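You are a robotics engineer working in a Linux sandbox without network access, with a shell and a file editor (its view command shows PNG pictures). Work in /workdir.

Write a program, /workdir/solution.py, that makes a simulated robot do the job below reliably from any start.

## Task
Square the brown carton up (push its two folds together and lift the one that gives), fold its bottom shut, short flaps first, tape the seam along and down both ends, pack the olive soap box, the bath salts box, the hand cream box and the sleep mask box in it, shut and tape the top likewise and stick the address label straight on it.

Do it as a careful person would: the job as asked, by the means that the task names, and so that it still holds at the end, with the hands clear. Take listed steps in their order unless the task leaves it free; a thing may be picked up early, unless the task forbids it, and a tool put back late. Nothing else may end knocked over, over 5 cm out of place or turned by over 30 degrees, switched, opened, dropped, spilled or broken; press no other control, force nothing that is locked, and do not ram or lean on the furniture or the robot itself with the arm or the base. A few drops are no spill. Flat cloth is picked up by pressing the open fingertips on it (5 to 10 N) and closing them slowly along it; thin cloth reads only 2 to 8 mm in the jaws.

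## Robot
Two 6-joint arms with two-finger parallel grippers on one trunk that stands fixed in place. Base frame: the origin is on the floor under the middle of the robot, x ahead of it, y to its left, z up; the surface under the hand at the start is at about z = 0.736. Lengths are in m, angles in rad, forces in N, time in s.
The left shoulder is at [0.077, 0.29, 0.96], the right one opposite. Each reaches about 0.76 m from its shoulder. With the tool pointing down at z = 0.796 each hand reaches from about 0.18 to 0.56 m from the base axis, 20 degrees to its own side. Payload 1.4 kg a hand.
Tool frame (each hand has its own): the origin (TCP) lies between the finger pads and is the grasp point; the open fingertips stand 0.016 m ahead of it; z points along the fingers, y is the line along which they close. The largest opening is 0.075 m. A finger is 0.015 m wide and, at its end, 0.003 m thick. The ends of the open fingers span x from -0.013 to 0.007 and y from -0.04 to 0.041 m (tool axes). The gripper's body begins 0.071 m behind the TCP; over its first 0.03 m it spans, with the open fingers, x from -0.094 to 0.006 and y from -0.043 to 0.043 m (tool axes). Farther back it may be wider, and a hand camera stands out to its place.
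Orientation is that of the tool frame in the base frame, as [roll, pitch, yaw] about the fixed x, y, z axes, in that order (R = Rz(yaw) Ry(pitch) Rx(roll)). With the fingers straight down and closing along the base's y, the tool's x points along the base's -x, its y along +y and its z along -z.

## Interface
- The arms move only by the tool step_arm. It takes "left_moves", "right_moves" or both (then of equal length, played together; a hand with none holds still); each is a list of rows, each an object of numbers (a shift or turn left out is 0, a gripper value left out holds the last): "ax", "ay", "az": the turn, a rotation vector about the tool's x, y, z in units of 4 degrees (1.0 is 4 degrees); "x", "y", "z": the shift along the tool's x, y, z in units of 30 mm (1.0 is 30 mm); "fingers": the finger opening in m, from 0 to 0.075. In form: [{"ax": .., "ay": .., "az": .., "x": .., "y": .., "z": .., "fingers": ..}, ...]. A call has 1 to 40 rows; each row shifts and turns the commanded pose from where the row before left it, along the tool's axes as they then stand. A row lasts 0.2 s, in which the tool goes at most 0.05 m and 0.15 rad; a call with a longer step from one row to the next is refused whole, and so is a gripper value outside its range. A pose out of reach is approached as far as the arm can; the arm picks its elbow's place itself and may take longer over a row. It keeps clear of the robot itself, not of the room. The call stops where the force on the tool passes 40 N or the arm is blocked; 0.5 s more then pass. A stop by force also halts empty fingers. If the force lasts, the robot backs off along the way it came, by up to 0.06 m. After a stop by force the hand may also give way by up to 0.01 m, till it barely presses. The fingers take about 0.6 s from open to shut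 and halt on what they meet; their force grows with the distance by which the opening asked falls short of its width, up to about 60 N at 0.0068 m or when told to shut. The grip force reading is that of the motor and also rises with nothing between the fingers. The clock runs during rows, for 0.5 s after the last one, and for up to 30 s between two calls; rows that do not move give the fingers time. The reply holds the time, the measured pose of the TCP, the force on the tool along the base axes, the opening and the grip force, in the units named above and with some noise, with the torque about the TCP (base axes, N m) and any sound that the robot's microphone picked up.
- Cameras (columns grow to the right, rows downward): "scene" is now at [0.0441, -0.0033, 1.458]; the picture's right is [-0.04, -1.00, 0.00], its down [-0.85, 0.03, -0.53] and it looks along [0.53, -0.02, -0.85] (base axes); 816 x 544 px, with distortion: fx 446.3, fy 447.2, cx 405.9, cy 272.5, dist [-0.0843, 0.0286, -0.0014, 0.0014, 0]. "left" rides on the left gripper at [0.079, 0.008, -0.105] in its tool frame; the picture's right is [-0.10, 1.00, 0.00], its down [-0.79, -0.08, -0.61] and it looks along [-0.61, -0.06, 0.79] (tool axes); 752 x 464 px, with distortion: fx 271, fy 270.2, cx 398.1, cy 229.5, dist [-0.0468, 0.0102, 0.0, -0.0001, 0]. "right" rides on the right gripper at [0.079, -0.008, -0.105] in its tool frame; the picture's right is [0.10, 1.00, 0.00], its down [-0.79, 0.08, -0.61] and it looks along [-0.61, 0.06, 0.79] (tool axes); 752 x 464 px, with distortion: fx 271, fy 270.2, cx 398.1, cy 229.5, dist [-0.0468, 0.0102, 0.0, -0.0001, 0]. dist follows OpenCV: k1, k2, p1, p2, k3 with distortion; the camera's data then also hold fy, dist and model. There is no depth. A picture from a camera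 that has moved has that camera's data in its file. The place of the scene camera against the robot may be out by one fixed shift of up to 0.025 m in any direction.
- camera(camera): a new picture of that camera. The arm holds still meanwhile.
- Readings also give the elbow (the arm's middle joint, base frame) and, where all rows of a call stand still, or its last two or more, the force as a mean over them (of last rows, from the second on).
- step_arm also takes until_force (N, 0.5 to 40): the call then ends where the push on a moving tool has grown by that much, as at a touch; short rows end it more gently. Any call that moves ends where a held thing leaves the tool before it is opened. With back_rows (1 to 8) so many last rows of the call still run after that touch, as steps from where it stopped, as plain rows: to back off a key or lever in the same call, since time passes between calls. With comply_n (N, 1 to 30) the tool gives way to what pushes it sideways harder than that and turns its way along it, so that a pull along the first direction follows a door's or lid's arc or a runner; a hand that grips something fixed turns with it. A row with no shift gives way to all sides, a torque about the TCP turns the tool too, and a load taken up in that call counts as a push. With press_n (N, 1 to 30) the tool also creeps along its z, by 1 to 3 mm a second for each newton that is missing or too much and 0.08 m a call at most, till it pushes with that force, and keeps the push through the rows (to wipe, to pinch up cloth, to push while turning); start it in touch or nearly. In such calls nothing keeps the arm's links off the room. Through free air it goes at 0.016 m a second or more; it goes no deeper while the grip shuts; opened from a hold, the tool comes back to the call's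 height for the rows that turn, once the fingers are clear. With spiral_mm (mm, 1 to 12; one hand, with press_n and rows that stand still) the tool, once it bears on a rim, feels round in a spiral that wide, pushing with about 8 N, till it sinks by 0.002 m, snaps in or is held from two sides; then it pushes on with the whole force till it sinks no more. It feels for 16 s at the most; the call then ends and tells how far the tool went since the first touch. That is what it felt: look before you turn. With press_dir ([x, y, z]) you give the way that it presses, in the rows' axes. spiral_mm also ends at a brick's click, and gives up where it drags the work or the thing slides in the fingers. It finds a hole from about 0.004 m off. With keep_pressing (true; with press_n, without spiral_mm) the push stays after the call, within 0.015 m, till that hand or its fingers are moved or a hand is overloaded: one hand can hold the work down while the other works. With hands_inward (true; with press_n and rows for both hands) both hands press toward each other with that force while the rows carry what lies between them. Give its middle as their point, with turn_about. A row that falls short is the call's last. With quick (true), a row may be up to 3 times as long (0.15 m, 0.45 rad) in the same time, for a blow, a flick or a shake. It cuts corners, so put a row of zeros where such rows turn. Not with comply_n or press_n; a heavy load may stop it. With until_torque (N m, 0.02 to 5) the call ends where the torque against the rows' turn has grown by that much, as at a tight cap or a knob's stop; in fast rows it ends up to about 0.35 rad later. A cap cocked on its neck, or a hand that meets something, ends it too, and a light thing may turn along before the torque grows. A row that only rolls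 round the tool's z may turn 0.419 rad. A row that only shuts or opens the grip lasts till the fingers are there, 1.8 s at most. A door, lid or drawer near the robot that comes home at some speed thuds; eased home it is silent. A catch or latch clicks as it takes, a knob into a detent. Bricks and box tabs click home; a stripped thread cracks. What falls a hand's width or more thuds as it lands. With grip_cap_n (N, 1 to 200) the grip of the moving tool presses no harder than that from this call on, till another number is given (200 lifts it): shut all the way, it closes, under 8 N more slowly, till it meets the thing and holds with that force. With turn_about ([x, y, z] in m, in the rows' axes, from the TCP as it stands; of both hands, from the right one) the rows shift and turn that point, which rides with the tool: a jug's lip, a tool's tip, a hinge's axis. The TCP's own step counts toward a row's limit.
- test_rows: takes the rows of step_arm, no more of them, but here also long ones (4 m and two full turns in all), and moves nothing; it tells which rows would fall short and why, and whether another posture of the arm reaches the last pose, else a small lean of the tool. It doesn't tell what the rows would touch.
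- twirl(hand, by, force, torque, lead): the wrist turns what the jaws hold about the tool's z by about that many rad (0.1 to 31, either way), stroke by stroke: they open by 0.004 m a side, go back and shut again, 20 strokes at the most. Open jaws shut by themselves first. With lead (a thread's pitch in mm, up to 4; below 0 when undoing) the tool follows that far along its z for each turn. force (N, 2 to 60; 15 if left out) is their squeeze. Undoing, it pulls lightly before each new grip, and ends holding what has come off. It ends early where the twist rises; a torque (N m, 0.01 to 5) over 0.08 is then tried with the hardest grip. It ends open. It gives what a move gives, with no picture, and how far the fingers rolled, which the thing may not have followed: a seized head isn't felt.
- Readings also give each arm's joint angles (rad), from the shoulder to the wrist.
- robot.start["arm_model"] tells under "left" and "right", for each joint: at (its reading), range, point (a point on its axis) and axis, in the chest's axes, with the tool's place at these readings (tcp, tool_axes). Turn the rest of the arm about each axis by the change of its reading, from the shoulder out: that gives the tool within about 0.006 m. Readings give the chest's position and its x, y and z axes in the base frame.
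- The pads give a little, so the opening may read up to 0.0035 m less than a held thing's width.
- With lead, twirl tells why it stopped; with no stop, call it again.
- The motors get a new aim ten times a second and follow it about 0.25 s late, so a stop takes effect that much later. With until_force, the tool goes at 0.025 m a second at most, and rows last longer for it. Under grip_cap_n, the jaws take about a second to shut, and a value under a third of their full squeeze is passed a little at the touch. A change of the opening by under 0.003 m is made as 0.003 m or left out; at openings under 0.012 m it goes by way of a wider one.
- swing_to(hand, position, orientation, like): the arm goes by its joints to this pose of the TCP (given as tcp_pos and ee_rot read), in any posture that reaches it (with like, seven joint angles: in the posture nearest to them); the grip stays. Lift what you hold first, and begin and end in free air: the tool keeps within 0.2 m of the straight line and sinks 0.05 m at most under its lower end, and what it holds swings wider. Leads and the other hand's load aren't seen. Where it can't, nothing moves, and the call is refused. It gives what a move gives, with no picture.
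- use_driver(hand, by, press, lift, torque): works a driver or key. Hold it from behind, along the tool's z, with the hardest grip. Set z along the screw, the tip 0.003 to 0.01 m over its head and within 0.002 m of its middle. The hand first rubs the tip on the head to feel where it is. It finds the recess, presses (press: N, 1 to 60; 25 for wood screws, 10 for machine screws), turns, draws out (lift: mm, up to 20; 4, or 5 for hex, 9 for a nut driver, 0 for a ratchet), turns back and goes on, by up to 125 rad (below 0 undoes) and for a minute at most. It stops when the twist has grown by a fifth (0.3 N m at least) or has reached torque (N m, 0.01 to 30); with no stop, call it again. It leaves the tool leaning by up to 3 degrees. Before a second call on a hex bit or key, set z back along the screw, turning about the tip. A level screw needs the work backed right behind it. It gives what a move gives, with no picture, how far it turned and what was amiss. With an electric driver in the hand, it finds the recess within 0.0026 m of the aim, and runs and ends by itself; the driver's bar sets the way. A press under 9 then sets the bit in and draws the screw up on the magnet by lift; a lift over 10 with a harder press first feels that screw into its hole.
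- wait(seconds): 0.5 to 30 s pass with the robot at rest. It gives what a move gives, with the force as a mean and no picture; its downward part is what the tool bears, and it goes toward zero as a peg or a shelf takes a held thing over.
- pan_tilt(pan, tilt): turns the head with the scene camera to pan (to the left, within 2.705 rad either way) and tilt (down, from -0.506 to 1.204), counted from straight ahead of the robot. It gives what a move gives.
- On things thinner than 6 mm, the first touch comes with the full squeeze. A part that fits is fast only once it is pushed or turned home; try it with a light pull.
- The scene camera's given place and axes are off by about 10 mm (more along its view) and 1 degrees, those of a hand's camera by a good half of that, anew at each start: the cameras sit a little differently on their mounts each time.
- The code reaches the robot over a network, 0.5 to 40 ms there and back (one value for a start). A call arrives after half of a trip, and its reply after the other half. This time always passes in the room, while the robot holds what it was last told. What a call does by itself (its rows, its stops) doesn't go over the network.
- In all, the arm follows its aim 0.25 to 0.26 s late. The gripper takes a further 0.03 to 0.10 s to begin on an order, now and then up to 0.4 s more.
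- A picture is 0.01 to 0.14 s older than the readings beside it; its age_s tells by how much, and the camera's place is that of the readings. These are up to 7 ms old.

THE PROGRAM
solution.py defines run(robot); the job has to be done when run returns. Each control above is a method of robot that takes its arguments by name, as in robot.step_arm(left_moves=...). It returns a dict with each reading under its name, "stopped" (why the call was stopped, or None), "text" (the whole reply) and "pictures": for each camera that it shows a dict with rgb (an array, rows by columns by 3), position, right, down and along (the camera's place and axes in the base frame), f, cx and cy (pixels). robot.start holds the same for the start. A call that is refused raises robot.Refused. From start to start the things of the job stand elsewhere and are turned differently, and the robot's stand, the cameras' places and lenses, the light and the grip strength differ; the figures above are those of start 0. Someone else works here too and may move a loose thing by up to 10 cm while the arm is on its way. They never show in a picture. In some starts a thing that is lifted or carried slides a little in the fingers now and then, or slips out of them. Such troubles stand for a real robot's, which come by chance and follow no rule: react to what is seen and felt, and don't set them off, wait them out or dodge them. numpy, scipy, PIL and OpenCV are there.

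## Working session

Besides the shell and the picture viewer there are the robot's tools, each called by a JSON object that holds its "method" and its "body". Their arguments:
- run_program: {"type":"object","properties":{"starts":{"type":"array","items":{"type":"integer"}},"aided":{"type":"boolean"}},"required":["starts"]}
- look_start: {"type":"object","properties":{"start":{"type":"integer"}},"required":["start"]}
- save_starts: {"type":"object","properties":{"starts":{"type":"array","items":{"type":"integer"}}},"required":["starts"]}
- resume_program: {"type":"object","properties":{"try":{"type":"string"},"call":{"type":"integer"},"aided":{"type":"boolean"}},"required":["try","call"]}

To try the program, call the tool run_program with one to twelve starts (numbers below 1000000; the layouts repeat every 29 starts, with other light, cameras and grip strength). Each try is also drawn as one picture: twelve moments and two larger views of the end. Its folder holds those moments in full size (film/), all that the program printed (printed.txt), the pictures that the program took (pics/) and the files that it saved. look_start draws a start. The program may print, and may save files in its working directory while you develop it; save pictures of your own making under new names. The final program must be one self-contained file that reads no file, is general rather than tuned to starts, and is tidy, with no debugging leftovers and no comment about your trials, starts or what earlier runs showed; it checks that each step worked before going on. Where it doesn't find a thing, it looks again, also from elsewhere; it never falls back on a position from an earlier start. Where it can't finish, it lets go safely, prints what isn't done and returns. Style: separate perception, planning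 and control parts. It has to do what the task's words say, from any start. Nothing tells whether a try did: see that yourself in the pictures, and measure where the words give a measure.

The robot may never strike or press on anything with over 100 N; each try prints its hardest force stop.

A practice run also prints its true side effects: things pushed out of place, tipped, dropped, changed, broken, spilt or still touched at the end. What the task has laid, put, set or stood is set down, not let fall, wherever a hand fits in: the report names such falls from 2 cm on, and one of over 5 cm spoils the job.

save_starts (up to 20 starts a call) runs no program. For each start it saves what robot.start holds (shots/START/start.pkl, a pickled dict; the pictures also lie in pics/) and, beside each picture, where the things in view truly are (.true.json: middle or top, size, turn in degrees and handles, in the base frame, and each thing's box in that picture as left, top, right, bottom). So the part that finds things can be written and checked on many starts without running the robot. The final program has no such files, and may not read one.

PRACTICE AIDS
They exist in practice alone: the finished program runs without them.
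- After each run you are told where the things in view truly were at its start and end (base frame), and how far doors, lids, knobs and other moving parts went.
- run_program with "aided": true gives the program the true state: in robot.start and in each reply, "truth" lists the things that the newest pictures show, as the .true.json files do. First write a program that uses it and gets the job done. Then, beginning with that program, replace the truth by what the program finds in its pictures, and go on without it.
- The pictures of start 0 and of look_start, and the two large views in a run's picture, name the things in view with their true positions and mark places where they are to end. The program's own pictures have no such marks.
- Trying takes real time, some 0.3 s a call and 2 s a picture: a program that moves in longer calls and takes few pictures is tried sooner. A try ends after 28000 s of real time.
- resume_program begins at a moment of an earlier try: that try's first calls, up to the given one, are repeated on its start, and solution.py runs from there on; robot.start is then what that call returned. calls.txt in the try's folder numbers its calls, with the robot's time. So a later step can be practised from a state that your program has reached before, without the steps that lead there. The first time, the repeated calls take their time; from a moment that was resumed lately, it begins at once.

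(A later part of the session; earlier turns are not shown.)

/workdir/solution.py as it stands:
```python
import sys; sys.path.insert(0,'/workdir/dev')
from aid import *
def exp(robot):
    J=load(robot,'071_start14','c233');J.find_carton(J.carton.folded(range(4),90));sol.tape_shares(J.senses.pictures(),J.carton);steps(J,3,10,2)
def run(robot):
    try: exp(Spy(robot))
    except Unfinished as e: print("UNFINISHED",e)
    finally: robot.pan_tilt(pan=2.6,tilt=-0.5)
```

```bash
cd /workdir && cat src/10_control.py src/70_perform.py
```

```text
# ======================================================================================
# Control: moving the arms and taking pictures
# ======================================================================================

class View:
    """A picture with its camera."""

    def __init__(self, name, picture, q, give, widths):
        self.name, self.q, self.give, self.widths, self.rgb = name, q, give, widths, picture["rgb"]
        self.told = (np.array(picture["position"], float),
                     Rotation.from_matrix(np.column_stack([picture[k] for k in ("right", "down", "along")])).as_matrix())
        self.pose, self.hands, self.balls = self.told, {}, {}
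        self.focal = vec(picture["f"], picture.get("fy", picture["f"]))
        self.centre = vec(picture["cx"], picture["cy"])
        self.dist = np.array(picture.get("dist", np.zeros(5)), float)

    def _distortion(self, x, y):
        k1, k2, p1, p2, k3 = self.dist
        r = np.minimum(x * x + y * y, 4.0)
        return 1 + r * (k1 + r * (k2 + r * k3)), 2 * p1 * x * y + p2 * (r + 2 * x * x), p1 * (r + 2 * y * y) + 2 * p2 * x * y

    def project(self, points, pose=None):
        P = local(pose or self.pose, points)
        depth = np.maximum(P[..., 2], 1e-3)
        x, y = P[..., 0] / depth, P[..., 1] / depth
        gain, dx, dy = self._distortion(x, y)
        return np.stack([x * gain + dx, y * gain + dy], -1) * self.focal + self.centre

    def rays(self, pixels):
        xd, yd = np.moveaxis((np.asarray(pixels, float) - self.centre) / self.focal, -1, 0)
        x, y = xd, yd
        for _ in range(10):
            gain, dx, dy = self._distortion(x, y)
            x, y = (xd - dx) / gain, (yd - dy) / gain
        return np.stack([x, y, np.ones_like(x)], -1) @ self.pose[1].T

    def at_height(self, pixels, z):
        rays = self.rays(pixels)
        return self.pose[0] + rays * (z - self.pose[0][2]) / rays[..., 2:]


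class Rig:
    """The robot, moved in true poses: makes up for the readings' errors, friction, loads and pushes."""

    ROW_SHIFT, ROW_TURN = 0.044, 0.135

    def __init__(self, robot):
        self.robot, self.reading = robot, robot.start
        self.arm = {hand: TrueArm(hand) for hand in HANDS}
        self.mount = {name: np.zeros(6) for name in HANDS + ("scene",)}
        self.home = {hand: self.read_joints(hand) for hand in HANDS}
        self.sent = {hand: self.read_pose(hand) for hand in HANDS}
        self.aim = {hand: self.pose(hand) for hand in HANDS}
        self.lead = {hand: np.zeros(6) for hand in HANDS}
        self.trim = {hand: np.zeros(6) for hand in HANDS}
        self.load = {hand: Load() for hand in HANDS}

    def call(self, name, **arguments):
        try:
            reply = getattr(self.robot, name)(**arguments)
        except self.robot.Refused as refusal:
            raise Unfinished("the robot refused: %s" % refusal) from None
        if "left_tcp_pos" in reply:
            self.reading = reply
        return reply

    def read_pose(self, hand):
        return (np.array(self.reading[hand + "_tcp_pos"]),
                Rotation.from_euler("xyz", self.reading[hand + "_ee_rot"]).as_matrix())

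    def read_joints(self, hand):
        coarse = np.array(self.reading[hand + "_joint angles"])[[0, 1, 3, 4, 5, 6]]
        fine = NOMINAL[hand].joints(self.read_pose(hand))
        return fine if np.abs(fine - coarse).max() < 0.02 else coarse

    def torques(self, hand):
        """What loads the motors, from how far they are off their commands."""
        return STIFFNESS * np.clip(self.read_joints(hand) - NOMINAL[hand].joints(self.sent[hand]), -0.4, 0.4)

    def joints(self, hand):
        return self.arm[hand].from_reading(self.read_joints(hand)) + GIVE * self.torques(hand)

    def pose(self, hand):
        return self.arm[hand].forward(self.joints(hand))

    def width(self, hand):
        return self.reading[hand + "_grip_width"]

    def where(self, hand):
        """The place of the hand's working point."""
        return place(self.pose(hand), self.load[hand].point)

    def lag(self, hand):
        """Where the working point is, less where it was aimed."""
        return self.where(hand) - place(self.aim[hand], self.load[hand].point)

    def push(self, hand):
        """The force that the working point exerts, from the motors' loads."""
        arm, q, load = self.arm[hand], self.joints(hand), self.load[hand]
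        torques = -self.torques(hand) - STIFFNESS * self.lead[hand] - load.weight * arm.jacobian(q, load.centre)[2]
        trust = 1 / vec(0.4, 0.6, 0.5, 0.07, 0.07, 0.07)
        return np.linalg.lstsq(arm.jacobian(q, load.point).T * trust[:, None], torques * trust, rcond=None)[0]

    def look(self, name="scene"):
        picture = self.call("camera", camera=name)["pictures"][name]
        view = View(name, picture, {hand: self.read_joints(hand) for hand in HANDS},
                    {hand: GIVE * self.torques(hand) for hand in HANDS}, {hand: self.width(hand) for hand in HANDS})
        self.correct(view)
        return view

    def correct(self, view, hands=HANDS):
        """Give a view the true poses of its camera and of the hands."""
        for hand in hands:
            q = self.arm[hand].from_reading(view.q[hand]) + view.give[hand]
            view.hands[hand] = self.arm[hand].forward(q)
            if hands is HANDS:
                view.balls[hand] = self.arm[hand].balls(q, view.widths[hand])
        mount = self.mount[view.name]
        view.pose = compose(view.told, (mount[:3], turn(mount[3:])))
        if view.name != "scene":
            view.pose = compose(view.hands[view.name], compose(invert(NOMINAL[view.name].forward(view.q[view.name])), view.pose))

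    def turn_head(self, pan, tilt):
        self.call("pan_tilt", pan=float(pan), tilt=float(tilt))

    def wait(self, seconds):
        self.call("wait", seconds=float(seconds))

    def _commands(self, hand, poses):
        """What to command for these true poses, with the lead that overcomes each joint's friction."""
        arm = self.arm[hand]
        before, lead, commands, leads = arm.joints(self.aim[hand]), self.lead[hand], [], []
        for pose in poses:
            q = arm.joints(pose)
            friction = vec(0.005, 0.006, 0.009, 0.009, 0.007, 0.006)
            friction[1] += 0.0011 * abs(arm.gravity_torques(q)[1])
            lead = np.clip(lead + 3.0 * (q - before), -friction, friction)
            wanted = arm.to_reading(q) + lead + self.trim[hand] + arm.strain(q, self.load[hand], push_of(pose))
            wanted[2] = max(wanted[2], 0.3)
            commands.append(NOMINAL[hand].forward(np.clip(wanted, JOINT_MIN + 0.003, JOINT_MAX - 0.003)))
            leads.append(lead)
            before = q
        return commands, leads

    def anchor(self, hand):
        """Make the robot's commanded pose known again, where the hand now is."""
        self.aim[hand], self.lead[hand], self.trim[hand] = self.pose(hand), np.zeros(6), np.zeros(6)
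        command = self._commands(hand, [self.aim[hand]])[0][0]
        try:
            self.call("swing_to", hand=hand, position=command[0].tolist(), like=self.reading[hand + "_joint angles"],
                      orientation=Rotation.from_matrix(command[1]).as_euler("xyz").tolist())
            self.sent[hand] = command
        except Unfinished:
            self.sent[hand] = self.read_pose(hand)

    def relax(self):
        """Stop pushing on anything, and forget the loads that are gone."""
        for hand in HANDS:
            self.aim[hand], self.trim[hand] = self.pose(hand), np.zeros(6)
            self.load[hand] = self.load[hand] if self.width(hand) > 0.0002 else Load()
        self.move(**self.aim)

    def follow(self, paths, fingers=None, hold=0, **options):
        """Play a pose per row for each hand named."""
        count = max(len(path) for path in paths.values()) + hold
        paths = {hand: list(path) + [path[-1]] * (count - len(path)) for hand, path in paths.items()}
        plans = {hand: self._commands(hand, path) for hand, path in paths.items()}
        steps = []
        for i in range(count):
            ends = {hand: (plan[0][i - 1] if i else self.sent[hand], plan[0][i]) for hand, plan in plans.items()}
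            parts = int(max(np.max(np.divide(apart(*pair), (0.049, 0.147))) for pair in ends.values())) + 1
            steps += [(i, {hand: blend(*pair, (k + 1) / parts) for hand, pair in ends.items()}) for k in range(parts)]
        for first in range(0, len(steps), 40):
            moves = {hand + "_moves": [] for hand in paths}
            for i, step in steps[first:first + 40]:
                for hand, command in step.items():
                    shift, R = compose(invert(self.sent[hand]), command)
                    row = dict(zip(("x", "y", "z", "ax", "ay", "az"), np.r_[shift / 0.03, deg(turn_of(R)) / 4].tolist()))
                    if fingers and hand in fingers:
                        row["fingers"] = float(np.clip(fingers[hand], 0.0, OPEN))
                    moves[hand + "_moves"].append(row)
                    self.sent[hand], self.aim[hand], self.lead[hand] = command, paths[hand][i], plans[hand][1][i]
            reply = self.call("step_arm", **moves, **options)
            if reply["stopped"] or "out of reach" in reply["text"]:
                for hand in paths:
                    self.sent[hand] = self.read_pose(hand)
                    self.anchor(hand)
                raise Unfinished("an arm was stopped: %s" % (reply["stopped"] or "out of reach"))

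    def move(self, step=0.03, fingers=None, hold=0, **ways):
        """Move each hand named in straight lines through its poses, the hands in step with each other."""
        ways = {hand: way if isinstance(way, list) else [way] for hand, way in ways.items()}
        legs = max(len(way) for way in ways.values())
        ways = {hand: [self.aim[hand]] + way + [way[-1]] * (legs - len(way)) for hand, way in ways.items()}
        limit = (min(step, self.ROW_SHIFT), min(5 * step, self.ROW_TURN))
        paths = {hand: [] for hand in ways}
        for i in range(legs):
            rows = 1 + int(max(max(*np.divide(apart(way[i], way[i + 1]), limit), norm(push_of(way[i]) - push_of(way[i + 1])) / 3)
                               for way in ways.values()))
            for hand, way in ways.items():
                paths[hand] += [blend(way[i], way[i + 1], (k + 1) / rows) for k in range(rows)]
        self.follow(paths, fingers, hold)

    def sweep(self, step=0.04, fingers=None, **ways):
        """Move each hand named evenly in its joints through these joint angles: for long ways through free air."""
        limit = (min(step, self.ROW_SHIFT), min(5 * step, self.ROW_TURN))
        paths = {}
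        for hand, way in ways.items():
            arm, path = self.arm[hand], [self.aim[hand]]
            for a, b in zip([arm.joints(self.aim[hand])] + way, way):
                dense = [arm.forward(a + (b - a) * t) for t in np.linspace(0, 1, 2 + int(np.abs(b - a).max() / 0.015))]
                for pose, following in zip(dense[1:], dense[2:]):
                    if np.max(np.divide(apart(path[-1], following), limit)) > 1:
                        path.append(pose)
                path += [dense[-1]] * 2
            paths[hand] = path[1:-1]
        self.follow(paths, fingers)

    def grip(self, most=200, **openings):
        """Set the fingers' openings; they squeeze with no more than `most` N."""
        self.follow({hand: [self.aim[hand]] * (4 if most > 60 else 7) for hand in openings}, openings, grip_cap_n=most)

    def steer(self, hand):
        """In touch: trim the commands toward the aim, across the way that the hand pushes."""
        aim, push = self.aim[hand], push_of(self.aim[hand])
        wanted = shifted(aim, push * (self.lag(hand) @ push) / max(push @ push, 1e-9))
        self.trim[hand] = np.clip(self.trim[hand] + 0.7 * (self.arm[hand].joints(wanted) - self.joints(hand)), -0.25, 0.25)

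    def settle(self, *hands, rounds=2, within=0.0015):
        """In free air: trim the commands until the hands are where they are aimed."""
        for _ in range(rounds):
            off = [hand for hand in hands if norm(self.lag(hand)) > within or apart(self.pose(hand), self.aim[hand])[1] > 0.012]
            if not off:
                return
            for hand in off:
                error = self.arm[hand].joints(self.aim[hand]) - self.joints(hand)
                self.trim[hand], self.lead[hand] = np.clip(self.trim[hand] + error, -0.25, 0.25), self.lead[hand] + 3 * error
            self.follow({hand: [self.aim[hand]] for hand in off})


# ======================================================================================
# Control: performing a planned manoeuvre
# ======================================================================================

def go(rig, table, boxes, hand, goal, fingers=None, margins=(0.025, 0.008)):
    """Bring an arm to some joint angles, round the things."""
    fingers = {} if fingers is None or abs(fingers - rig.width(hand)) < 0.002 else {hand: fingers}
    space, start = Space(rig, table, boxes, **fingers), rig.arm[hand].joints(rig.aim[hand])
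    if fingers or np.abs(goal - start).max() > 0.001:
        way = next(filter(None, (space.route(hand, start, goal, margin) for margin in margins)), None)
        if way is None:
            raise Unfinished("the %s arm has no free way" % hand)
        rig.trim[hand] = np.zeros(6)
        rig.sweep(fingers=fingers, **{hand: way})


class Performance(Actor):
    """Plays a planned manoeuvre on the robot, and plans the rest anew after each look."""

    def __init__(self, rig, senses, plan):
        super().__init__(plan.chosen)
        self.rig, self.senses, self.plan = rig, senses, plan

    def see(self, sense, expected, *details):
        self.plan.seen.append(getattr(self.senses, sense)(expected, *details))
        if self.plan.ease() < TIGHT:
            self.plan.improve()
        if self.plan.ease(with_following=False) < -ROOMY:
            raise Unfinished("the work has moved out of reach")
        return self.plan.seen[-1]

    def go(self, hand, pose, fingers=None):
        go(self.rig, self.plan.space.table, self.plan.space.things + self.work, hand, self.rig.arm[hand].joints(pose), fingers)

    def travel(self, fingers=None, **poses):
        """Bring the hands through free air to poses, one after the other."""
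        for hand, pose in poses.items():
            self.go(hand, pose, fingers)
        self.rig.settle(*poses)

    def rest(self, *hands):
        for hand in hands:
            self.go(hand, WATCH[hand], 0.0)

    def move(self, step, fingers=None, hold=0, steer=(), settle=(), **ways):
        """Move in straight lines, by `step` a row. Then the hands in `steer` or `settle` make up for their lag."""
        self.rig.move(step, fingers, hold, **ways)
        for hand in ways:
            if self.rig.load[hand].source and self.rig.width(hand) < 0.0002:
                raise Unfinished("the %s hand has lost its hold" % hand)
            if norm(self.rig.lag(hand)) > 0.035:
                raise Unfinished("the %s hand has slipped or is caught" % hand)
        self.rig.settle(*settle)
        for hand in steer:
            self.rig.steer(hand)

    def withdraw(self, hand, way):
        """Move up along the part of a way that lies above the hand."""
        self.rig.move(0.015, **{hand: [pose for pose in way[:-1] if pose[0][2] > self.rig.pose(hand)[0][2]] + way[-1:]})

    def grip(self, **openings):
        self.rig.grip(**openings)

    def take(self, hand, thickness, load=Load(), most=200):
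        """Shut a hand on something that thick."""
        self.rig.grip(most, **{hand: 0.0})
        if not max(0.4 * thickness, thickness - 0.012, 0.0002) < self.rig.width(hand) < 1.2 * thickness + 0.005:
            raise Unfinished("the %s hand has missed its grip" % hand)
        self.bear(hand, load)

    def bear(self, hand, load):
        """Say what a shut hand holds."""
        self.rig.load[hand] = load._replace(source=load.source or self.rig.load[hand].source or self.rig.aim[hand][:2])

    def release(self, hand, by):
        self.rig.load[hand], self.rig.trim[hand] = Load(), self.rig.trim[hand] * (self.rig.load[hand].weight < 2)
        self.rig.grip(**{hand: self.rig.width(hand) + by})

    def let_go(self):
        """After a trouble: put back what is carried, and lift the hands off the work. Only the label stays in the fingers."""
        rig = self.rig
        with suppress(Unfinished):
            rig.relax()
        for hand, load in sorted(rig.load.items(), key=lambda item: item[1].weight):
            with suppress(Unfinished):
                if load.weight:
                    put_back(self, hand, load.source)
                if load.source and rig.width(hand) > BOARD / 3:
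                    self.release(hand, 0.025)
                if apart(rig.aim[hand], WATCH[hand])[0] > 0.05:
                    space = Space(rig, self.plan.space.table, self.plan.space.things)
                    plan = best_plan(space, [partial(back_off, hand=hand, pose=rig.aim[hand], work=self.work)])
                    plan.manoeuvre(Performance(rig, self.senses, plan))
```

```bash
cd /workdir && cat src/80_job.py src/45_senses.py
```

```text
# ======================================================================================
# The job
# ======================================================================================

ASIDE = {"left": (vec(0.18, 0.52, 1.0), tool(55, 10)), "right": (vec(0.17, -0.55, 1.0), tool(-60, 10))}
ROUGH_TABLE_HEIGHT = 0.736
ATTEMPTS = 6


class Bench:
    """What is known of the things on the table, and looking for them."""

    def __init__(self, rig, senses):
        self.rig, self.senses = rig, senses
        self.table = self.carton = self.gun = self.gun_home = self.label = self.label_hold = None
        self.goods, self.packed = {}, {}

    def things(self, *but):
        if self.carton is None:
            return []
        named = {name: [box] for name, box in self.goods.items()}
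        named["carton"] = [self.carton.bounds()]
        named["gun"] = within_frame(self.gun, GUN_BOXES)
        named["label"] = within_frame(self.label, [FEEDER]) + [(self.label, LABEL_HALF)]
        return [box for name, boxes in named.items() if name not in but for box in boxes]

    def space(self, *but):
        return Space(self.rig, self.table, self.things(*but))

    def rest(self):
        for hand in HANDS:
            go(self.rig, self.table, self.things("carton") + self.carton.panels(), hand, self.rig.arm[hand].joints(WATCH[hand]), 0.0)

    def tour(self, hand, *stops):
        """Views by a hand's camera from some lists of joint angles."""
        views = []
        for pending in stops:
            while pending:
                goal = pending.pop(int(np.abs(pending - self.rig.joints(hand)).sum(1).argmin()))
                with suppress(Unfinished):
                    go(self.rig, self.table, self.things(), hand, goal, margins=[0.05])
                    views.append(self.rig.look(hand))
        go(self.rig, self.table, self.things(), hand, self.rig.arm[hand].joints(ASIDE[hand]), margins=(0.05, 0.03))
        return views

    def survey(self):
        """Look at the table with all cameras, calibrate the robot on the flat carton, and find the things."""
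        rig, senses = self.rig, self.senses
        for hand in HANDS:
            rig.anchor(hand)
        rig.sweep(fingers=dict.fromkeys(HANDS, OPEN), **{hand: [rig.arm[hand].joints(ASIDE[hand])] for hand in HANDS})
        rig.turn_head(-0.2, 1.0)
        first = [Picture(rig.look(), plan_grid(0.01, ROUGH_TABLE_HEIGHT)[25:55, 50:130].reshape(-1, 3))]
        self.table = senses.table = Table(first[0], ROUGH_TABLE_HEIGHT)
        flat = found(find_flat_carton(first[0], self.table), "flat carton")
        self.table.carve(first, [(flat, FLAT_HALF + 0.008)])
        goods = [box[0][0] for box in (find_goods(name, first, self.table) for name in GOODS) if box]
        beside = {"left": np.median(goods or [flat[0] + 0.35 * Y], 0), "right": (find_gun(first, self.table) or shifted(flat, -0.3 * Y))[0]}
        views = [first[0].view]
        for hand in HANDS:
            space = Space(rig, self.table, [])
            views += self.tour(hand, space.viewpoints(hand, flat[0], 8), space.viewpoints(hand, beside[hand], 3, (0.3, 0.4)))
        views.append(rig.look())
        flat = senses.calibrate(views, flat)
        self.table = senses.table = Table(senses.picture(views[-1]), flat[0][2])
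        pictures = [senses.picture(view) for view in views]
        senses.usual = {camera: np.median([picture.base for picture in pictures if picture.view.name == camera], 0) for camera in CAMERAS}
        self.goods = {name: found(find_goods(name, pictures, self.table), name) for name in GOODS}
        self.gun = self.gun_home = found(find_gun(pictures, self.table), "tape gun")
        self.label = found(find_label(pictures, self.table), "label")
        self.carton = lying(flat, rad(2))
        self.table.carve(pictures, self.things() + [(self.label, LABEL_HALF + 0.03 * UP)] + within_frame(self.gun, [GUN_ROOM]))
        self.rest()

    def find(self, name, finder, *places):
        """What finder(pictures) gives; if that is nothing, the hands' cameras look at some places from elsewhere."""
        self.rest()
        pictures = self.senses.pictures()
        thing = finder(pictures)
        for hand in HANDS:
            if thing is None:
                views = self.tour(hand, *(self.space().viewpoints(hand, point, 2, (0.28, 0.42), 0.05) for point in places))
                pictures += map(self.senses.picture, views + [self.rig.look()])
                thing = finder(pictures)
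                self.rest()
        return found(thing, name)

    def find_carton(self, expected):
        self.carton, guesses = expected, [expected] + ways_to_rest(expected, self.table.height)
        self.carton = self.find("carton", lambda pictures: find_carton(self.senses.sights(pictures), guesses, doubts_at_rest), expected.pose[0])

    def find_gun(self, expected):
        self.gun = expected
        self.gun = self.find("tape gun", partial(find_gun, table=self.table), expected[0])

    def find_box(self, name, expected):
        """Find one of the goods that is not yet packed, on the table or in the carton."""
        self.goods[name] = box = expected, self.goods[name][1]
        self.goods[name] = box = self.find(name, partial(find_goods, name, table=self.table, known=box), expected[0], self.carton.pose[0])
        if self.carton.shut(LOWER) and (np.abs(local(self.carton.pose, box[0][0])) < (LONG / 2, SHORT / 2, 1.0)).all():
            self.note_packed(name, box)

    def note_packed(self, name, box):
        self.packed[name] = compose(invert(self.carton.pose), box[0]), self.goods.pop(name)[1]

    def find_all(self):
        """Find the things anew: any of them may have been moved."""
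        self.find_carton(self.carton)
        untouched = self.gun is self.gun_home
        self.find_gun(self.gun)
        self.gun_home = self.gun if untouched else self.gun_home
        for name, (pose, _) in list(self.goods.items()):
            self.find_box(name, pose)
        if not self.label_hold:
            self.label = self.find("label", partial(find_label, table=self.table), self.label[0])


def merit(plan, wanted):
    """0 for a plan with the room wanted, and less by what it lacks; what is to follow may have a little less."""
    return min(plan.ease(with_following=False) - wanted, 0) + min(plan.ease() - wanted + TIGHT, 0)


def both_ways(box):
    return [((box[0][0], box[0][1] @ rot_z(half)), box[1]) for half in (0, np.pi)]


class Job(Bench):
    """The steps of the job. Each goes on from how the things are, and raises Unfinished unless it sees that it is done."""

    attempt = 0

    # ---- Planning and making room

    def wanted_room(self):
        return TIGHT * (0.6 + self.attempt % 2)

    def plan(self, handled, *manoeuvres, attempts=2):
        return best_plan(self.space(*handled), manoeuvres, attempts, self.wanted_room())

    def perform(self, plan):
        if plan.ease(with_following=False) < -TIGHT * (1 + self.attempt / 2):
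            raise Unfinished("the arms have no room for it")
        do = Performance(self.rig, self.senses, plan)
        try:
            return plan.manoeuvre(do)
        except Unfinished:
            do.let_go()
            raise

    def arrange(self, handled, *manoeuvres):
        """The plan for the first of some manoeuvres that has room enough, for which the goods and the gun are moved if need be."""
        loose, options = [name for name in ("gun", *self.goods) if name not in handled], []
        for manoeuvre, ignored in itertools.product(manoeuvres, ([], loose)[:1 + bool(loose)]):
            plan = self.plan(handled + ignored, manoeuvre, attempts=1 + min(self.attempt, 2))
            options.append((merit(plan, self.wanted_room()) - TIGHT / 2 * len(options), plan, ignored))
            if max(option[0] for option in options) >= -TIGHT / 2 * len(options):
                break
        _, plan, ignored = max(options, key=lambda option: option[0])

        def ease_with(boxes):
            return plan.within(Space(self.rig, self.table, plan.space.things + boxes)).ease() - min(plan.ease(), TIGHT)

        for name in ignored:
            if ease_with(within_frame(self.gun, GUN_BOXES) if name == "gun" else [self.goods[name]]) < -0.001:
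                (self.lay_gun_ready if name == "gun" else partial(self.lay_box_ready, name, "left"))(
                    lambda boxes: ease_with([(pose, half + 0.01) for pose, half in boxes]) > -0.001)
        return plan.within(self.space(*handled))

    def work_on_carton(self, manoeuvre, shift=None, *handled):
        """Perform a manoeuvre on the carton, after shifting that to a better place if need be."""
        for shifts in ([shift] * bool(shift), []):
            direct = partial(manoeuvre, carton=self.carton)
            plan = self.arrange(["carton", *handled], direct, *(partial(one, carton=self.carton, following=manoeuvre) for one in shifts))
            if plan.manoeuvre is direct:
                return self.perform(plan)
            self.find_carton(self.perform(plan))

    def move_gun(self, *goals):
        self.find_gun(self.perform(self.plan(["gun"], *(partial(move_gun, gun=self.gun, goal=goal) for goal in goals))))

    def ease_of_taking(self, gun):
        return self.plan(["gun", "carton"], lambda do: take_gun(do, gun, taping_grip(do)), attempts=1).ease()

    def lay_gun_ready(self, harmless=lambda boxes: True):
        """Lay the gun out of the way, and so that it can be taken for taping."""
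        wish = vec(0.46, -0.58, self.gun[0][2]), rot_z(rad(40))
        places = self.space("gun").free_places(wish, (0.06, 0.06, 0.3), GUN_BALLS, GUN_FEET, 0.012)
        places = (gun for gun in places if all(self.ease_of_taking(swung(gun, gun[0], yaw * UP)) > TIGHT for yaw in (-0.08, 0.08))
                  and harmless(within_frame(gun, GUN_BOXES)))
        self.move_gun(*itertools.islice(places, 5))

    def lay_box_ready(self, name, taker, harmless=lambda boxes: True):
        """Lay one of the goods where a hand can easily take it."""
        (middle, _), half = box = self.goods[name]
        space, wish = self.space(name), vec(0.36, 0.25 if taker == "left" else -0.02, middle[2])

        def handy(box):
            return Plan(space, lambda do: pick_box(do, taker, name, box, box_grip(do, half, -30, -10, 20), [])).ease() > TIGHT

        places = space.free_places((wish, np.eye(3)), (0.08, 0.08, 2.0), filling(half, 0.012), CORNERS[::2] * half, 0.025)
        goals = list(itertools.islice((pose for pose in places if any(map(handy, both_ways((pose, half)))) and harmless([(pose, half)])), 4))
        self.find_box(name, self.perform(self.plan(["carton", name], *(
            partial(move_box, carton=self.carton, hand=hand, name=name, box=source, goal=goal)
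            for hand in self.hands_for(middle) for pose in goals for source in both_ways(box) for goal, _ in both_ways((pose, half))), attempts=1)))

    def hands_for(self, point):
        return [hand for hand in HANDS if norm((point - self.rig.arm[hand].shoulder)[:2]) < 0.7]

    # ---- The steps

    def square_up(self):
        if not self.carton.stands() and self.carton.angle < rad(17):
            self.find_carton(self.work_on_carton(partial(open_up, drop=(0.007, 0.008, 0.006)[self.attempt % 3]), shift_flat))
            if self.carton.angle < rad(17):
                raise Unfinished("it has stayed flat")
        if not self.carton.stands():
            self.find_carton(self.work_on_carton(stand_up))
        if not self.carton.stands():
            raise Unfinished("it does not stand")

    def fold(self):
        """Fold the upper flaps so far that they can be pressed shut."""
        def folded(walls, degrees):
            return self.carton.flaps[UPPER, list(walls)].min() > rad(degrees) and abs(self.carton.angle - SQUARE) < rad(8)

        tallest = max((2 * half[2] for _, half in self.packed.values()), default=0.0)
        deepest = min(90 + deg(np.arcsin(min((2 * SHORT_HINGE - BOARD - tallest) / FLAP, 1.0))), DEEPEST)
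        for manoeuvre, walls, degrees in ((tuck, [LEFT], 50), (fold, range(4), 28)):
            if not folded(walls, degrees):
                self.find_carton(self.work_on_carton(partial(manoeuvre, deepest=deepest), shift_open))
            if not folded(walls, degrees):
                raise Unfinished("the flaps have sprung back")

    def seal(self):
        if self.ease_of_taking(self.gun) < TIGHT / 2:
            self.lay_gun_ready()
        self.fold()
        self.find_carton(self.work_on_carton(partial(tape, gun=self.gun), shift_open, "gun"))
        shares = [share for share in tape_shares(self.senses.pictures(), self.carton) if share is not None]
        if not self.carton.shut(UPPER) or min(shares, default=0.0) < 0.7:
            raise Unfinished("the tape does not hold all the way")

    def turn_over(self):
        height, halves = self.table.height, [self.goods[name][1] for name in GOODS]
        if self.carton.stands() and self.carton.shut(UPPER):
            self.find_carton(self.work_on_carton(partial(lay_down, height=height), shift_shut))
        if not self.carton.stands():
            self.find_carton(self.perform(self.plan(["carton"], *(
                partial(set_upright, carton=self.carton, height=height, following=partial(try_packing, halves=halves, hand=hand))
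                for hand in HANDS), attempts=1)))
        if not (self.carton.stands() and self.carton.shut(LOWER)):
            raise Unfinished("it does not stand on its bottom")

    def pack(self, name):
        for moves_left in (2, 1, 0):
            if name in self.packed:
                return
            box, packed = self.goods[name], within_frame(self.carton.pose, self.packed.values())
            plan = self.plan(["carton", name], *(partial(pack, carton=self.carton, hand=hand, name=name, box=one, packed=packed)
                                                 for hand in self.hands_for(box[0][0]) for one in both_ways(box)), attempts=1)
            if plan.ease() > 0 or not moves_left:
                self.note_packed(name, self.perform(plan))
                self.find_carton(self.carton)
                return
            trials = [partial(try_packing, halves=[box[1]], hand=hand, packed=packed) for hand in HANDS]
            trial = self.plan(["carton"], *(partial(one, carton=self.carton) for one in trials))
            if trial.ease() > 0:
                self.lay_box_ready(name, trial.manoeuvre.keywords["hand"])
            else:
                self.find_carton(self.perform(self.plan(["carton"], *(partial(shift_open, carton=self.carton, following=one) for one in trials))))

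    def stick_label(self):
        if not self.label_hold:
            self.label_hold = self.work_on_carton(partial(take_label, label=self.label), shift_shut, "label")
        if self.rig.load["left"].source:
            self.work_on_carton(partial(lay_label, hold=self.label_hold))
        self.find_carton(self.carton)
        goal = compose(self.carton.pose, LABEL_SPOT)
        label = self.find("label on the carton", partial(fit_label, guess=goal, spread=(0.015, 0.015, 0.0005, 0.1)), goal[0])
        self.work_on_carton(partial(smooth_label, label=label))
        self.rest()
        if apart(label, goal)[1] > rad(8):
            print("The label is not straight.")

    def return_gun(self):
        self.move_gun(self.gun_home)
        near(self.gun, self.gun_home, "tape gun")

    def steps(self):
        return [("finding the things", self.survey), ("squaring the carton up", self.square_up),
                ("shutting and taping the bottom", self.seal), ("turning the carton over", self.turn_over),
                *(("packing the " + name, partial(self.pack, name)) for name in GOODS),
                ("shutting and taping the top", self.seal), ("sticking the label on", self.stick_label),
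                ("putting the tape gun back", self.return_gun)]

    def carry_out(self, name, step):
        """Try a step until it is done; gives whether it is."""
        for self.attempt in range(ATTEMPTS):
            try:
                if self.attempt and self.carton:
                    self.find_all()
                step()
                return True
            except Unfinished as trouble:
                print("Trouble with %s: %s." % (name, trouble))
        return False


def run(robot):
    rig = Rig(robot)
    job = Job(rig, Senses(rig))
    undone = list(itertools.dropwhile(lambda step: job.carry_out(*step), job.steps()))
    if len(undone) > 1 and job.gun is not job.gun_home and job.carry_out(*undone[-1]):
        undone.pop()
    print("Not done: %s." % ", ".join(name for name, _ in undone) if undone else "All done.")


# ======================================================================================
# Perception: looking at the work
# ======================================================================================

CAMERAS = ("scene",) + HANDS


def near(seen, expected, name):
    """A pose that was seen, unless the thing has been moved."""
    if np.max(np.divide(apart(found(seen, name), expected), (0.035, 0.3))) > 1:
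        raise Unfinished("the %s is not where it was" % name)
    return seen


def doubts_at_rest(carton):
    rigid = carton.shut(LOWER) or carton.flaps[UPPER, LEFT] > 0.9
    return doubts(angle=1.2 if rigid else 6, flaps=8 if carton.stands() and not carton.shut(UPPER) else 2)


class Senses:
    """Takes pictures and finds in them how a thing differs from what is expected of it."""

    def __init__(self, rig):
        self.rig, self.table, self.usual = rig, None, {}

    def picture(self, view):
        return Picture(view, self.table.bare, self.usual.get(view.name))

    def pictures(self, *cameras):
        cameras = cameras or [camera for camera in CAMERAS if camera == "scene" or not len(self.rig.load[camera].balls)]
        return [self.picture(self.rig.look(camera)) for camera in cameras]

    def sights(self, pictures):
        return [CartonSight(picture, self.table) for picture in pictures]

    def lags(self, expected):
        """Where the hands are, less where they were aimed."""
        return {hand: self.rig.lag(hand) for hand in expected}

    def carton(self, expected):
        """The carton on the table."""
        sights = self.sights(self.pictures())
        carton = fit_carton(sights, expected, doubts_at_rest(expected))
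        near(carton.wall(NEAR) if agreement(sights, carton) > 0.45 else None, expected.wall(NEAR), "carton")
        return carton

    def hanging(self, expected):
        """The carton as it hangs by its left flap."""
        sights = self.sights(self.pictures())
        carton = fit_carton(sights, expected, doubts(0.006, 0.006, 6, 6, 10, (1, 1, 1, 6)), lambda carton: carton.flap(LEFT))
        return found(carton if agreement(sights, carton) > 0.5 else None, "carton in the hand")

    def gun(self, expected):
        return near(find_gun(self.pictures("scene", "right"), self.table), expected, "tape gun")

    def gun_grip(self, expected):
        return found(find_gun_grip(self.pictures(*CAMERAS), self.rig.pose("right"), expected), "tape gun in the hand")

    def box(self, expected, name, half, hand):
        return near(found(find_goods(name, self.pictures("scene", hand), self.table, (expected, half)), name)[0], expected, name)

    def label(self, expected):
        return near(fit_label(self.pictures("scene", "left"), expected, (0.008, 0.008, 0.0005, 0.08)), expected, "label")

    def calibrate(self, views, flat):
        """Find the robot's errors from views of the flat carton, and give that's true pose."""
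        own = [[view for view in views if view.name == hand] for hand in HANDS]
        tips = [(mine[0], pixels) for mine, pixels in zip(own, map(find_fingertips, own)) if pixels is not None]
        for reaches in ((50, 50, 35, 20, 10, 5, 3, 3), (10, 5, 3, 3)):
            sightings = [pair for pair in ((view, sight_flat_carton(view, flat, reaches)) for view in views) if pair[1]]
            if min(sum(view.name == hand for view, _ in sightings) for hand in HANDS) < 4:
                raise Unfinished("the hands' cameras do not see the flat carton")
            flat, misfit = calibrate(self.rig, flat, sightings, tips)
            for view in views:
                self.rig.correct(view)
        self.rig.aim = {hand: self.rig.pose(hand) for hand in HANDS}
        if misfit > 6:
            raise Unfinished("the views of the flat carton do not agree")
        return flat
```

```bash
cd /workdir && cat src/55_rehearse.py; sed -n '305,314p' runs/073_start14/calls.txt | cut -c1-900
```

```text
# ======================================================================================
# Planning: rehearsing a manoeuvre to find its free choices
# ======================================================================================
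# A manoeuvre is a function of an actor, `do`. It is played many times on a Rehearsal, which only notes how much room
# the arms have, and then once on a Performance, which moves the robot.

WATCH = {"left": (vec(0.42, 0.21, 1.22), tool(-52, 66, 72)), "right": (vec(0.34, -0.51, 1.05), tool(30, 64, 204))}
ROOMY, TIGHT = 0.012, 0.004     # the room that is aimed at, and that which will do


class Actor:
    """What a manoeuvre tells about its circumstances, and the choices that were made for it."""

    def __init__(self, chosen):
        self.chosen, self.asked, self.work = chosen, Counter(), []

    def key(self, bounds):
        self.asked[bounds] += 1
        return bounds + (self.asked[bounds],)

    def choose(self, low, usual, high):
        """A number that the planner may pick."""
        return self.chosen.get(self.key((low, usual, high)), usual)

    def among(self, boxes):
        """Name the boxes of the work: the fingertips and loads may touch them, and the hands come close."""
        self.work = list(boxes)

    def ahead(self, manoeuvre, *arguments):
        """Name a manoeuvre that is to follow, and must be left room."""

    def mind(self, *eases):
        """Name further distances that must be kept above 0."""

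    def fit_in(self, pose, balls, feet=()):
        """Name a pose of the work in which its balls must be clear of the things and its feet on the table."""


class Rehearsal(Actor):
    """Plays a manoeuvre in the mind. `seen` holds what its first looks showed; what came before them is done with."""

    def __init__(self, space, chosen, seen, memory):
        super().__init__(chosen)
        self.space, self.seen, self.memory = space, list(seen), memory
        self.free, self.eases, self.own_count = [], [], None
        self.poses, self.widths, self.loads = dict(space.poses), dict(space.widths), dict(space.load)
        self.among([])

    def key(self, bounds):
        key = super().key(bounds)
        self.free += [key] * (not self.seen)
        return key

    def among(self, boxes):
        self.work = stacked(list(boxes) or TRUNK)
        self.work_key = hash(b"".join(part.tobytes() for part in self.work))

    def see(self, sense, expected, *details):
        return self.seen.pop(0) if self.seen else expected

    def ahead(self, manoeuvre, *arguments):
        self.own_count = self.own_count or len(self.eases)
        self.rest(*HANDS)
        manoeuvre(self, *arguments)

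    def room(self, hand, pose):
        """The room of an arm at a pose in several respects, and its posture there."""
        width, load, push = self.widths[hand], self.loads[hand], push_of(pose)
        key = hand, width, self.work_key, hash(b"".join(part.tobytes() for part in (*pose, load.balls)))
        if key not in self.memory:
            arm, held = self.space.arm[hand], len(load.balls)
            q, short = arm.inverse(pose)
            (centres, radii), told = posture = self.space.posture(hand, q, width, load, push)
            q = q + arm.strain(q, load, push) if push.any() else q
            allowed = np.full(len(radii), ROOMY - TIGHT)
            allowed[:held + 2 * len(FINGER_BALLS)] = [ROOMY] * held + 2 * [1.0 if z > -0.02 else ROOMY for z in FINGER_BALLS[:, 2]]
            gaps = (self.space.clearance(centres, radii), self.space.guard_room(hand, *told),
                    (centres[:, 2] - radii + allowed).min() - self.space.table.height, (box_gaps(self.work, centres) - radii + allowed).min())
            self.memory[key] = np.append(0.1 * arm.margins(q, short), gaps), posture
        return self.memory[key]

    def reach(self, poses, parts=1):
        """Note the least room on the way to some poses, tried at so many points."""
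        eases = []
        for part in range(0 if self.seen else parts, 0, -1):
            now = {hand: pose if part == parts else blend(self.poses[hand], pose, part / parts) for hand, pose in poses.items()}
            rooms = {hand: self.room(hand, pose) for hand, pose in {**self.poses, **now}.items()}
            eases.append(np.concatenate([rooms[hand][0] for hand in poses] + [[arms_apart(rooms["left"][1], rooms["right"][1])]]))
        self.eases += [np.min(eases, 0)] if eases else []
        self.poses.update(poses)

    def mind(self, *eases):
        self.eases += [] if self.seen else [vec(*eases)]

    def fit_in(self, pose, balls, feet=()):
        pose = above(pose, self.space.table.height + 0.02 - pose[0][2]) if len(feet) else pose
        self.mind(self.space.clearance(place(pose, balls[:, :3]), balls[:, 3], sideways=len(feet) > 0),
                  *self.space.table.inset(place(pose, np.reshape(feet, (-1, 3)))))

    def travel(self, fingers=None, **poses):
        for hand, pose in poses.items():
            self.widths[hand] = self.widths[hand] if fingers is None else fingers
            self.reach({hand: pose})

    def rest(self, *hands):
        for hand in hands:
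            self.poses[hand], self.widths[hand] = WATCH[hand], 0.0

    def move(self, step, fingers=None, hold=0, steer=(), settle=(), **ways):
        self.widths.update(fingers or {})
        ways = {hand: way if isinstance(way, list) else [way] for hand, way in ways.items()}
        for leg in range(max(map(len, ways.values()))):
            poses = {hand: way[min(leg, len(way) - 1)] for hand, way in ways.items()}
            self.reach(poses, 1 + int(max(norm(pose[0] - self.poses[hand][0]) for hand, pose in poses.items()) / 0.055))

    def grip(self, **openings):
        self.move(0.0, openings, **{hand: self.poses[hand] for hand in openings})

    def take(self, hand, thickness, load=Load(), most=200):
        self.widths[hand], self.loads[hand] = thickness, load

    def bear(self, hand, load):
        self.loads[hand] = load

    def withdraw(self, hand, way):
        self.move(0.0, **{hand: way})

    def release(self, hand, by):
        self.loads[hand] = Load()
        self.grip(**{hand: min(self.widths[hand] + by, OPEN)})


class Plan:
    """A manoeuvre with the choices that give it the most room."""

    def __init__(self, space, manoeuvre):
        self.space, self.manoeuvre, self.chosen, self.seen, self.memory = space, manoeuvre, {}, [], {}

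    def within(self, space):
        """The same plan among other things."""
        plan = Plan(space, self.manoeuvre)
        plan.chosen = dict(self.chosen)
        return plan

    def rehearse(self, chosen=()):
        rehearsal = Rehearsal(self.space, {**self.chosen, **dict(chosen)}, self.seen, self.memory)
        self.manoeuvre(rehearsal)
        return rehearsal

    def ease(self, with_following=True):
        """The least room in what is left to do; below 0 it fails."""
        rehearsal = self.rehearse()
        return min((eases.min() for eases in rehearsal.eases[:None if with_following else rehearsal.own_count]), default=ROOMY)

    def improve(self, attempt=0, rounds=25):
        """Improve the choices that are still open: from those so far or, after the first attempt, from random ones."""
        keys = self.rehearse().free
        if not keys:
            return
        low, usual, high = np.array(keys)[:, :3].T

        def shortfalls(z):
            x = low + (z - 1) * (high - low)
            eases = np.concatenate(self.rehearse(zip(keys, x)).eases)
            return np.append((np.maximum(ROOMY - eases, 0) + 4 * np.maximum(TIGHT - eases, 0)) / ROOMY, (x - usual) / (high - low))

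        now = 1 + np.clip((vec(*(self.chosen.get(key, key[1]) for key in keys)) - low) / (high - low), 0.01, 0.99)
        start = np.clip(now + np.random.default_rng(attempt).normal(0, 0.25 * min(attempt, 1), len(keys)), 1.01, 1.99)
        fit = least_squares(shortfalls, start, bounds=(1, 2), diff_step=0.003, ftol=0.01, xtol=0.001, max_nfev=rounds)
        if 2 * fit.cost < np.sum(shortfalls(now) ** 2):
            self.chosen.update(zip(keys, low + (fit.x - 1) * (high - low)))
        self.memory.clear()


def best_plan(space, manoeuvres, attempts=1, wanted=TIGHT):
    """The plan for the first of some manoeuvres that has room enough, else for that with the most."""
    plans = [Plan(space, manoeuvre) for manoeuvre in manoeuvres]
    if not plans:
        raise Unfinished("there is no room for it")
    for attempt, plan in itertools.product(range(attempts), plans):
        if plan.ease() < ROOMY:
            plan.improve(attempt)
        if plan.ease() > wanted:
            return plan
    return max(plans, key=Plan.ease)
305 494.5 s camera
306 494.6 s camera
307 495.8 s step_arm
308 496.6 s step_arm
309 497.7 s step_arm
310 501.2 s step_arm
311 503.3 s step_arm
312 504.0 s swing_to
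313 504.8 s step_arm
314 505.5 s step_arm
```

```bash
cd /workdir && ls runs/073_start14 | head -40; cat dev/aid.py; cat dev/mk.sh; cat dev/tr.sh
```

```text
calls.txt
film
film.png
job_4.pkl
job_c239.pkl
job_c261.pkl
job_c281.pkl
job_c301.pkl
job_c332.pkl
job_end.pkl
pics
printed.txt
sense_0236.pkl
sense_0246.pkl
sense_0261.pkl
sense_0268.pkl
sense_0281.pkl
sense_0288.pkl
sense_0301.pkl
sense_0306.pkl
sense_0320.pkl
sense_0322.pkl
sense_0324.pkl
sense_0326.pkl
sense_0328.pkl
sense_0330.pkl
sense_0332.pkl
sense_0337.pkl
solution.py
trace.pkl
trace.txt
view_0234.pkl
view_0235.pkl
view_0236.pkl
view_0237.pkl
view_0238.pkl
view_0239.pkl
view_0244.pkl
view_0245.pkl
view_0246.pkl
"runs Job steps with logging; truth senses where asked"
from feas import *
class Truth(Senses):
    "logs the senses against the truth; saves the pictures for offline work"
    USE=set();G=None
    def true_carton(s,e):
        for g in (e,e.inverted()):
            c=true_carton(s.now,g);c=c.at(compose(s.G,c.pose));c=c if g is e else c.inverted()
            if c.pose[1][:,2]@e.pose[1][:,2]>-.3: break
        return c
    def true(s,n,e,*a):
        if n in('carton','hanging'): return s.true_carton(e)
        if n=='gun': p=compose(s.G,tpose(s.now['red tape gun']));return vec(*p[0][:2],e[0][2]),p[1]
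        if n=='label': p=compose(s.G,tpose(s.now['address label']));y0=heading(e[1][:,0]);return p[0],rot_z(y0+wrap(heading(p[1][:,1])-y0,np.pi))
        if n=='box':
            t=s.now[a[0]];p=compose(s.G,tpose(t));y=heading(p[1][:,int(t['size'][1]>t['size'][0])]);y0=heading(e[1][:,0]);return p[0],rot_z(y0+wrap(y-y0,np.pi))
        if n=='gun_grip':
            g=s.now['red tape gun'];P=compose(s.rig.pose('right'),invert(e));c=local(P,place(s.G,g['centre']));d=c-local(P,place(s.G,g['handles'][0]))
            return compose(invert((c,rot_y(-np.arctan2(d[2],d[0])))),e)
def diff(a,e):
    if isinstance(a,Carton): return '%s th%.0f up%s lo%s'%(diff(a.pose,e.pose),deg(a.angle),*np.round(deg(a.flaps)).astype(int))
    return 'd%s r%s'%(np.round(local(e,a[0])*1000).astype(int),np.round(deg(turn_of(e[1].T@a[1]))).astype(int))
def sq(t): return ' '.join(t.split()).replace('[ ','[')
def logged(s,n,e,a,real,tag=''):
    r=s.rig.robot;n0=r.n;s.now={};got=full=None;look=Rig.look;AG.clear()
    def lk(rig,name='scene'): v=look(rig,name);s.now.update(v.truth);return v
    Rig.look=lk
    try: full=real();got=full[0] if tag and n=='box' else full
    except Unfinished as x:
        if n not in s.USE or tag: raise
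        print('   sense',n,'failed:',x)
    finally:
        Rig.look=look
        try: t=s.true(n,got or e,*a) if s.now and s.G else None
        except (KeyError,AttributeError) as x: t=None
        pickle.dump(dict(sense=n,find=bool(tag),expected=e,details=a,true=t,got=got,views=(n0+1,r.n),usual=s.usual),open('sense_%04d.pkl'%r.n,'wb'))
        big=got is None or (t is not None and worst_err(got,t)>.008)
        line=sq('#%d %s%s %s'%(r.n,tag,n,diff(got or t or e,e))+(' FAILED' if got is None else ' ERR '+err(got,t) if t is not None else '')+(' ag%.2f'%AG[-1] if AG else ''))
        with open('trace.txt','a') as f: print(line,file=f)
        if big or LOUD: print(line)
    return t if n in s.USE and t is not None and not tag else full
LOUD=[];AG=[]
_ag=sol.agreement
def ag(*a): AG.append(_ag(*a));return AG[-1]
sol.agreement=ag
_ts=sol.tape_shares
def ts(*a): r=_ts(*a);print('tape shares',[None if x is None else round(float(x),2) for x in r]);return r
sol.tape_shares=ts
def worst_err(g,t): return .6*norm(rim_points(stacked(g.panels()))-rim_points(stacked(t.panels())),axis=1)[:160].max() if isinstance(g,Carton) else np.dot(apart(g,t),(1,.05))
def wrapsense(n): setattr(Truth,n,lambda s,e,*a:logged(s,n,e,a,lambda:getattr(Senses,n)(s,e,*a)))
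def err(g,t): return diff(Carton(g.pose,g.angle-t.angle,g.flaps-t.flaps),t) if isinstance(g,Carton) else diff(g,t)
for n in('carton','hanging','gun','gun_grip','box','label'): wrapsense(n)
_find=Bench.find
def find(J,name,finder,*places):
    J.rest();n,e={'carton':('carton',J.carton),'tape gun':('gun',J.gun),'label':('label',J.label)}.get(name) or (('box',J.goods[name][0]) if name in GOODS else ('label',finder.keywords['guess']))
    return logged(J.senses,n,e,(name,),lambda:_find(J,name,finder,*places),'find ')
Bench.find=find
_perf=Job.perform
def perform(s,p):
    if not s.rig.load['left'].source or 1: save(s,'c%d'%s.rig.robot.n,True)
    print('> #%d'%s.rig.robot.n,p.manoeuvre.func.__name__,brief(result(p)),worst(p) if p.ease()<.001 else '');return _perf(s,p)
Job.perform=perform
_call=Rig.call
def call(s,name,**kw):
    "trace of each move to trace.txt"
    r=_call(s,name,**kw)
    if name=='step_arm':
        import traceback
        w=next(('%s:%d'%(fr.name,fr.lineno) for fr in traceback.extract_stack()[::-1] if ('60_moves' in fr.filename or '80_job' in fr.filename) and fr.name!='roll'),'')
        T=s.robot.now;t=''
        try: c=true_carton(T);t='C%s y%.0f z%s th%.0f %s'%(np.round(c.pose[0]*1000).astype(int),deg(heading(c.pose[1][:,0])),np.round(c.pose[1][:,2],2),deg(c.angle),np.round(deg(c.flaps)).astype(int).ravel())
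        except Exception: c=None
        with open('trace.txt','a') as f: print(sq('#%d %s %s %s'%(s.robot.n,w,' '.join('%s lag%s P%s w%.1f'%(h[0],np.round(s.lag(h)*1000).astype(int),np.round(s.push(h)).astype(int),s.width(h)*1000) for h in HANDS if h+'_moves' in kw),t)),file=f)
        with open('trace.pkl','ab') as f: pickle.dump(dict(n=s.robot.n,where=w,T=T,aim=dict(s.aim),pose={h:s.pose(h) for h in HANDS},w={h:s.width(h) for h in HANDS},load=dict(s.load),text=r['text'],t=r.get('t')),f)
    return r
Rig.call=call
def save(J,i,quiet=False):
    r=J.rig.robot;J.rig.robot=None;J.rig.reading={k:v for k,v in J.rig.reading.items() if k!='pictures'}
    pickle.dump((J,r.n,r.T),open('job_%s.pkl'%i,'wb'));J.rig.robot=r
    if not quiet: print('== step',i,'at call',r.n,'t %.0f cpu %.0f'%(J.rig.reading['t'],time.process_time()))
def load(robot,run,i):
    J,robot.n,T=pickle.load(open(rundir(run)+'/job_%s.pkl'%i,'rb'));J.rig.robot=robot;robot.T={**T,**robot.T};return J
def steps(J,first=0,last=99,attempts=2):
    sol.ATTEMPTS=attempts
    for i,(n,f) in list(enumerate(J.steps()))[first:last+1]:
        if not J.carry_out(n,f):
            for c in CAMERAS: J.rig.look(c)
            save(J,'end');break
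        if i==0 and J.rig.robot.T:
            from data import gauge
            J.senses.G=gauge(flat_of(J.carton),J.rig.robot.T)
        save(J,i+1)
    return J
def fresh(robot): rig=Rig(robot);return Job(rig,Truth(rig))
def quick(robot):
    "a Job as after the survey, from the stored world of this start (0..28)"
    from data import gauge,raw
    s=int(os.getcwd().split('start')[-1]);r0,f,B,g,l,tb,bases=world(s);rig=Rig(robot);rig.arm,rig.mount=r0.arm,r0.mount
    for h in HANDS: rig.anchor(h)
    rig.turn_head(-0.2,1.0)
    J=Job(rig,Truth(rig));J.table,J.carton,J.goods,J.gun,J.gun_home,J.label=tb,lying(f,rad(2)),B,g,g,l;J.senses.table=tb;J.senses.G=gauge(f,raw(s)[3]);J.senses.usual=bases if isinstance(bases,dict) else {}
    J.rest();return J
#!/bin/bash
{ echo "import sys; sys.path.insert(0,'/workdir/dev')"; echo "from aid import *"; cat; cat <<'X'
def run(robot):
    try: exp(Spy(robot))
    except Unfinished as e: print("UNFINISHED",e)
    finally: robot.pan_tilt(pan=2.6,tilt=-0.5)
X
} > /workdir/solution.py
#!/bin/bash
# tr.sh run from to
awk -F'[# ]' -v a=$2 -v b=$3 '$2>=a&&$2<=b' $(ls -d /workdir/runs/$1* | head -1)/trace.txt | sed 's/ z\[-\?[01]\..*th/ th/; s/\[0 0 0 0 0 0 0 0\]//; s/ lag//g' | cut -c1-170
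```

```bash
cd /workdir; grep -n "TIP\b" src/00_base.py src/05_things.py | head; grep -n -A4 "^def holding" src/*.py
```

```text
src/00_base.py:168:TIP = vec(0.0, 0.0, 0.016)                    # end of the fingers, tool frame
src/00_base.py:192:Load = namedtuple("Load", "balls weight centre point source", defaults=(np.zeros((0, 4)), 0.0, TIP, TIP, None))
src/00_base.py:313:def holding(point, R, at=TIP):
src/00_base.py:313:def holding(point, R, at=TIP):
src/00_base.py-314-    """The tool pose with rotation R that brings its own point `at` to a point."""
src/00_base.py-315-    return np.asarray(point, float) - R @ at, R
src/00_base.py-316-
src/00_base.py-317-
```

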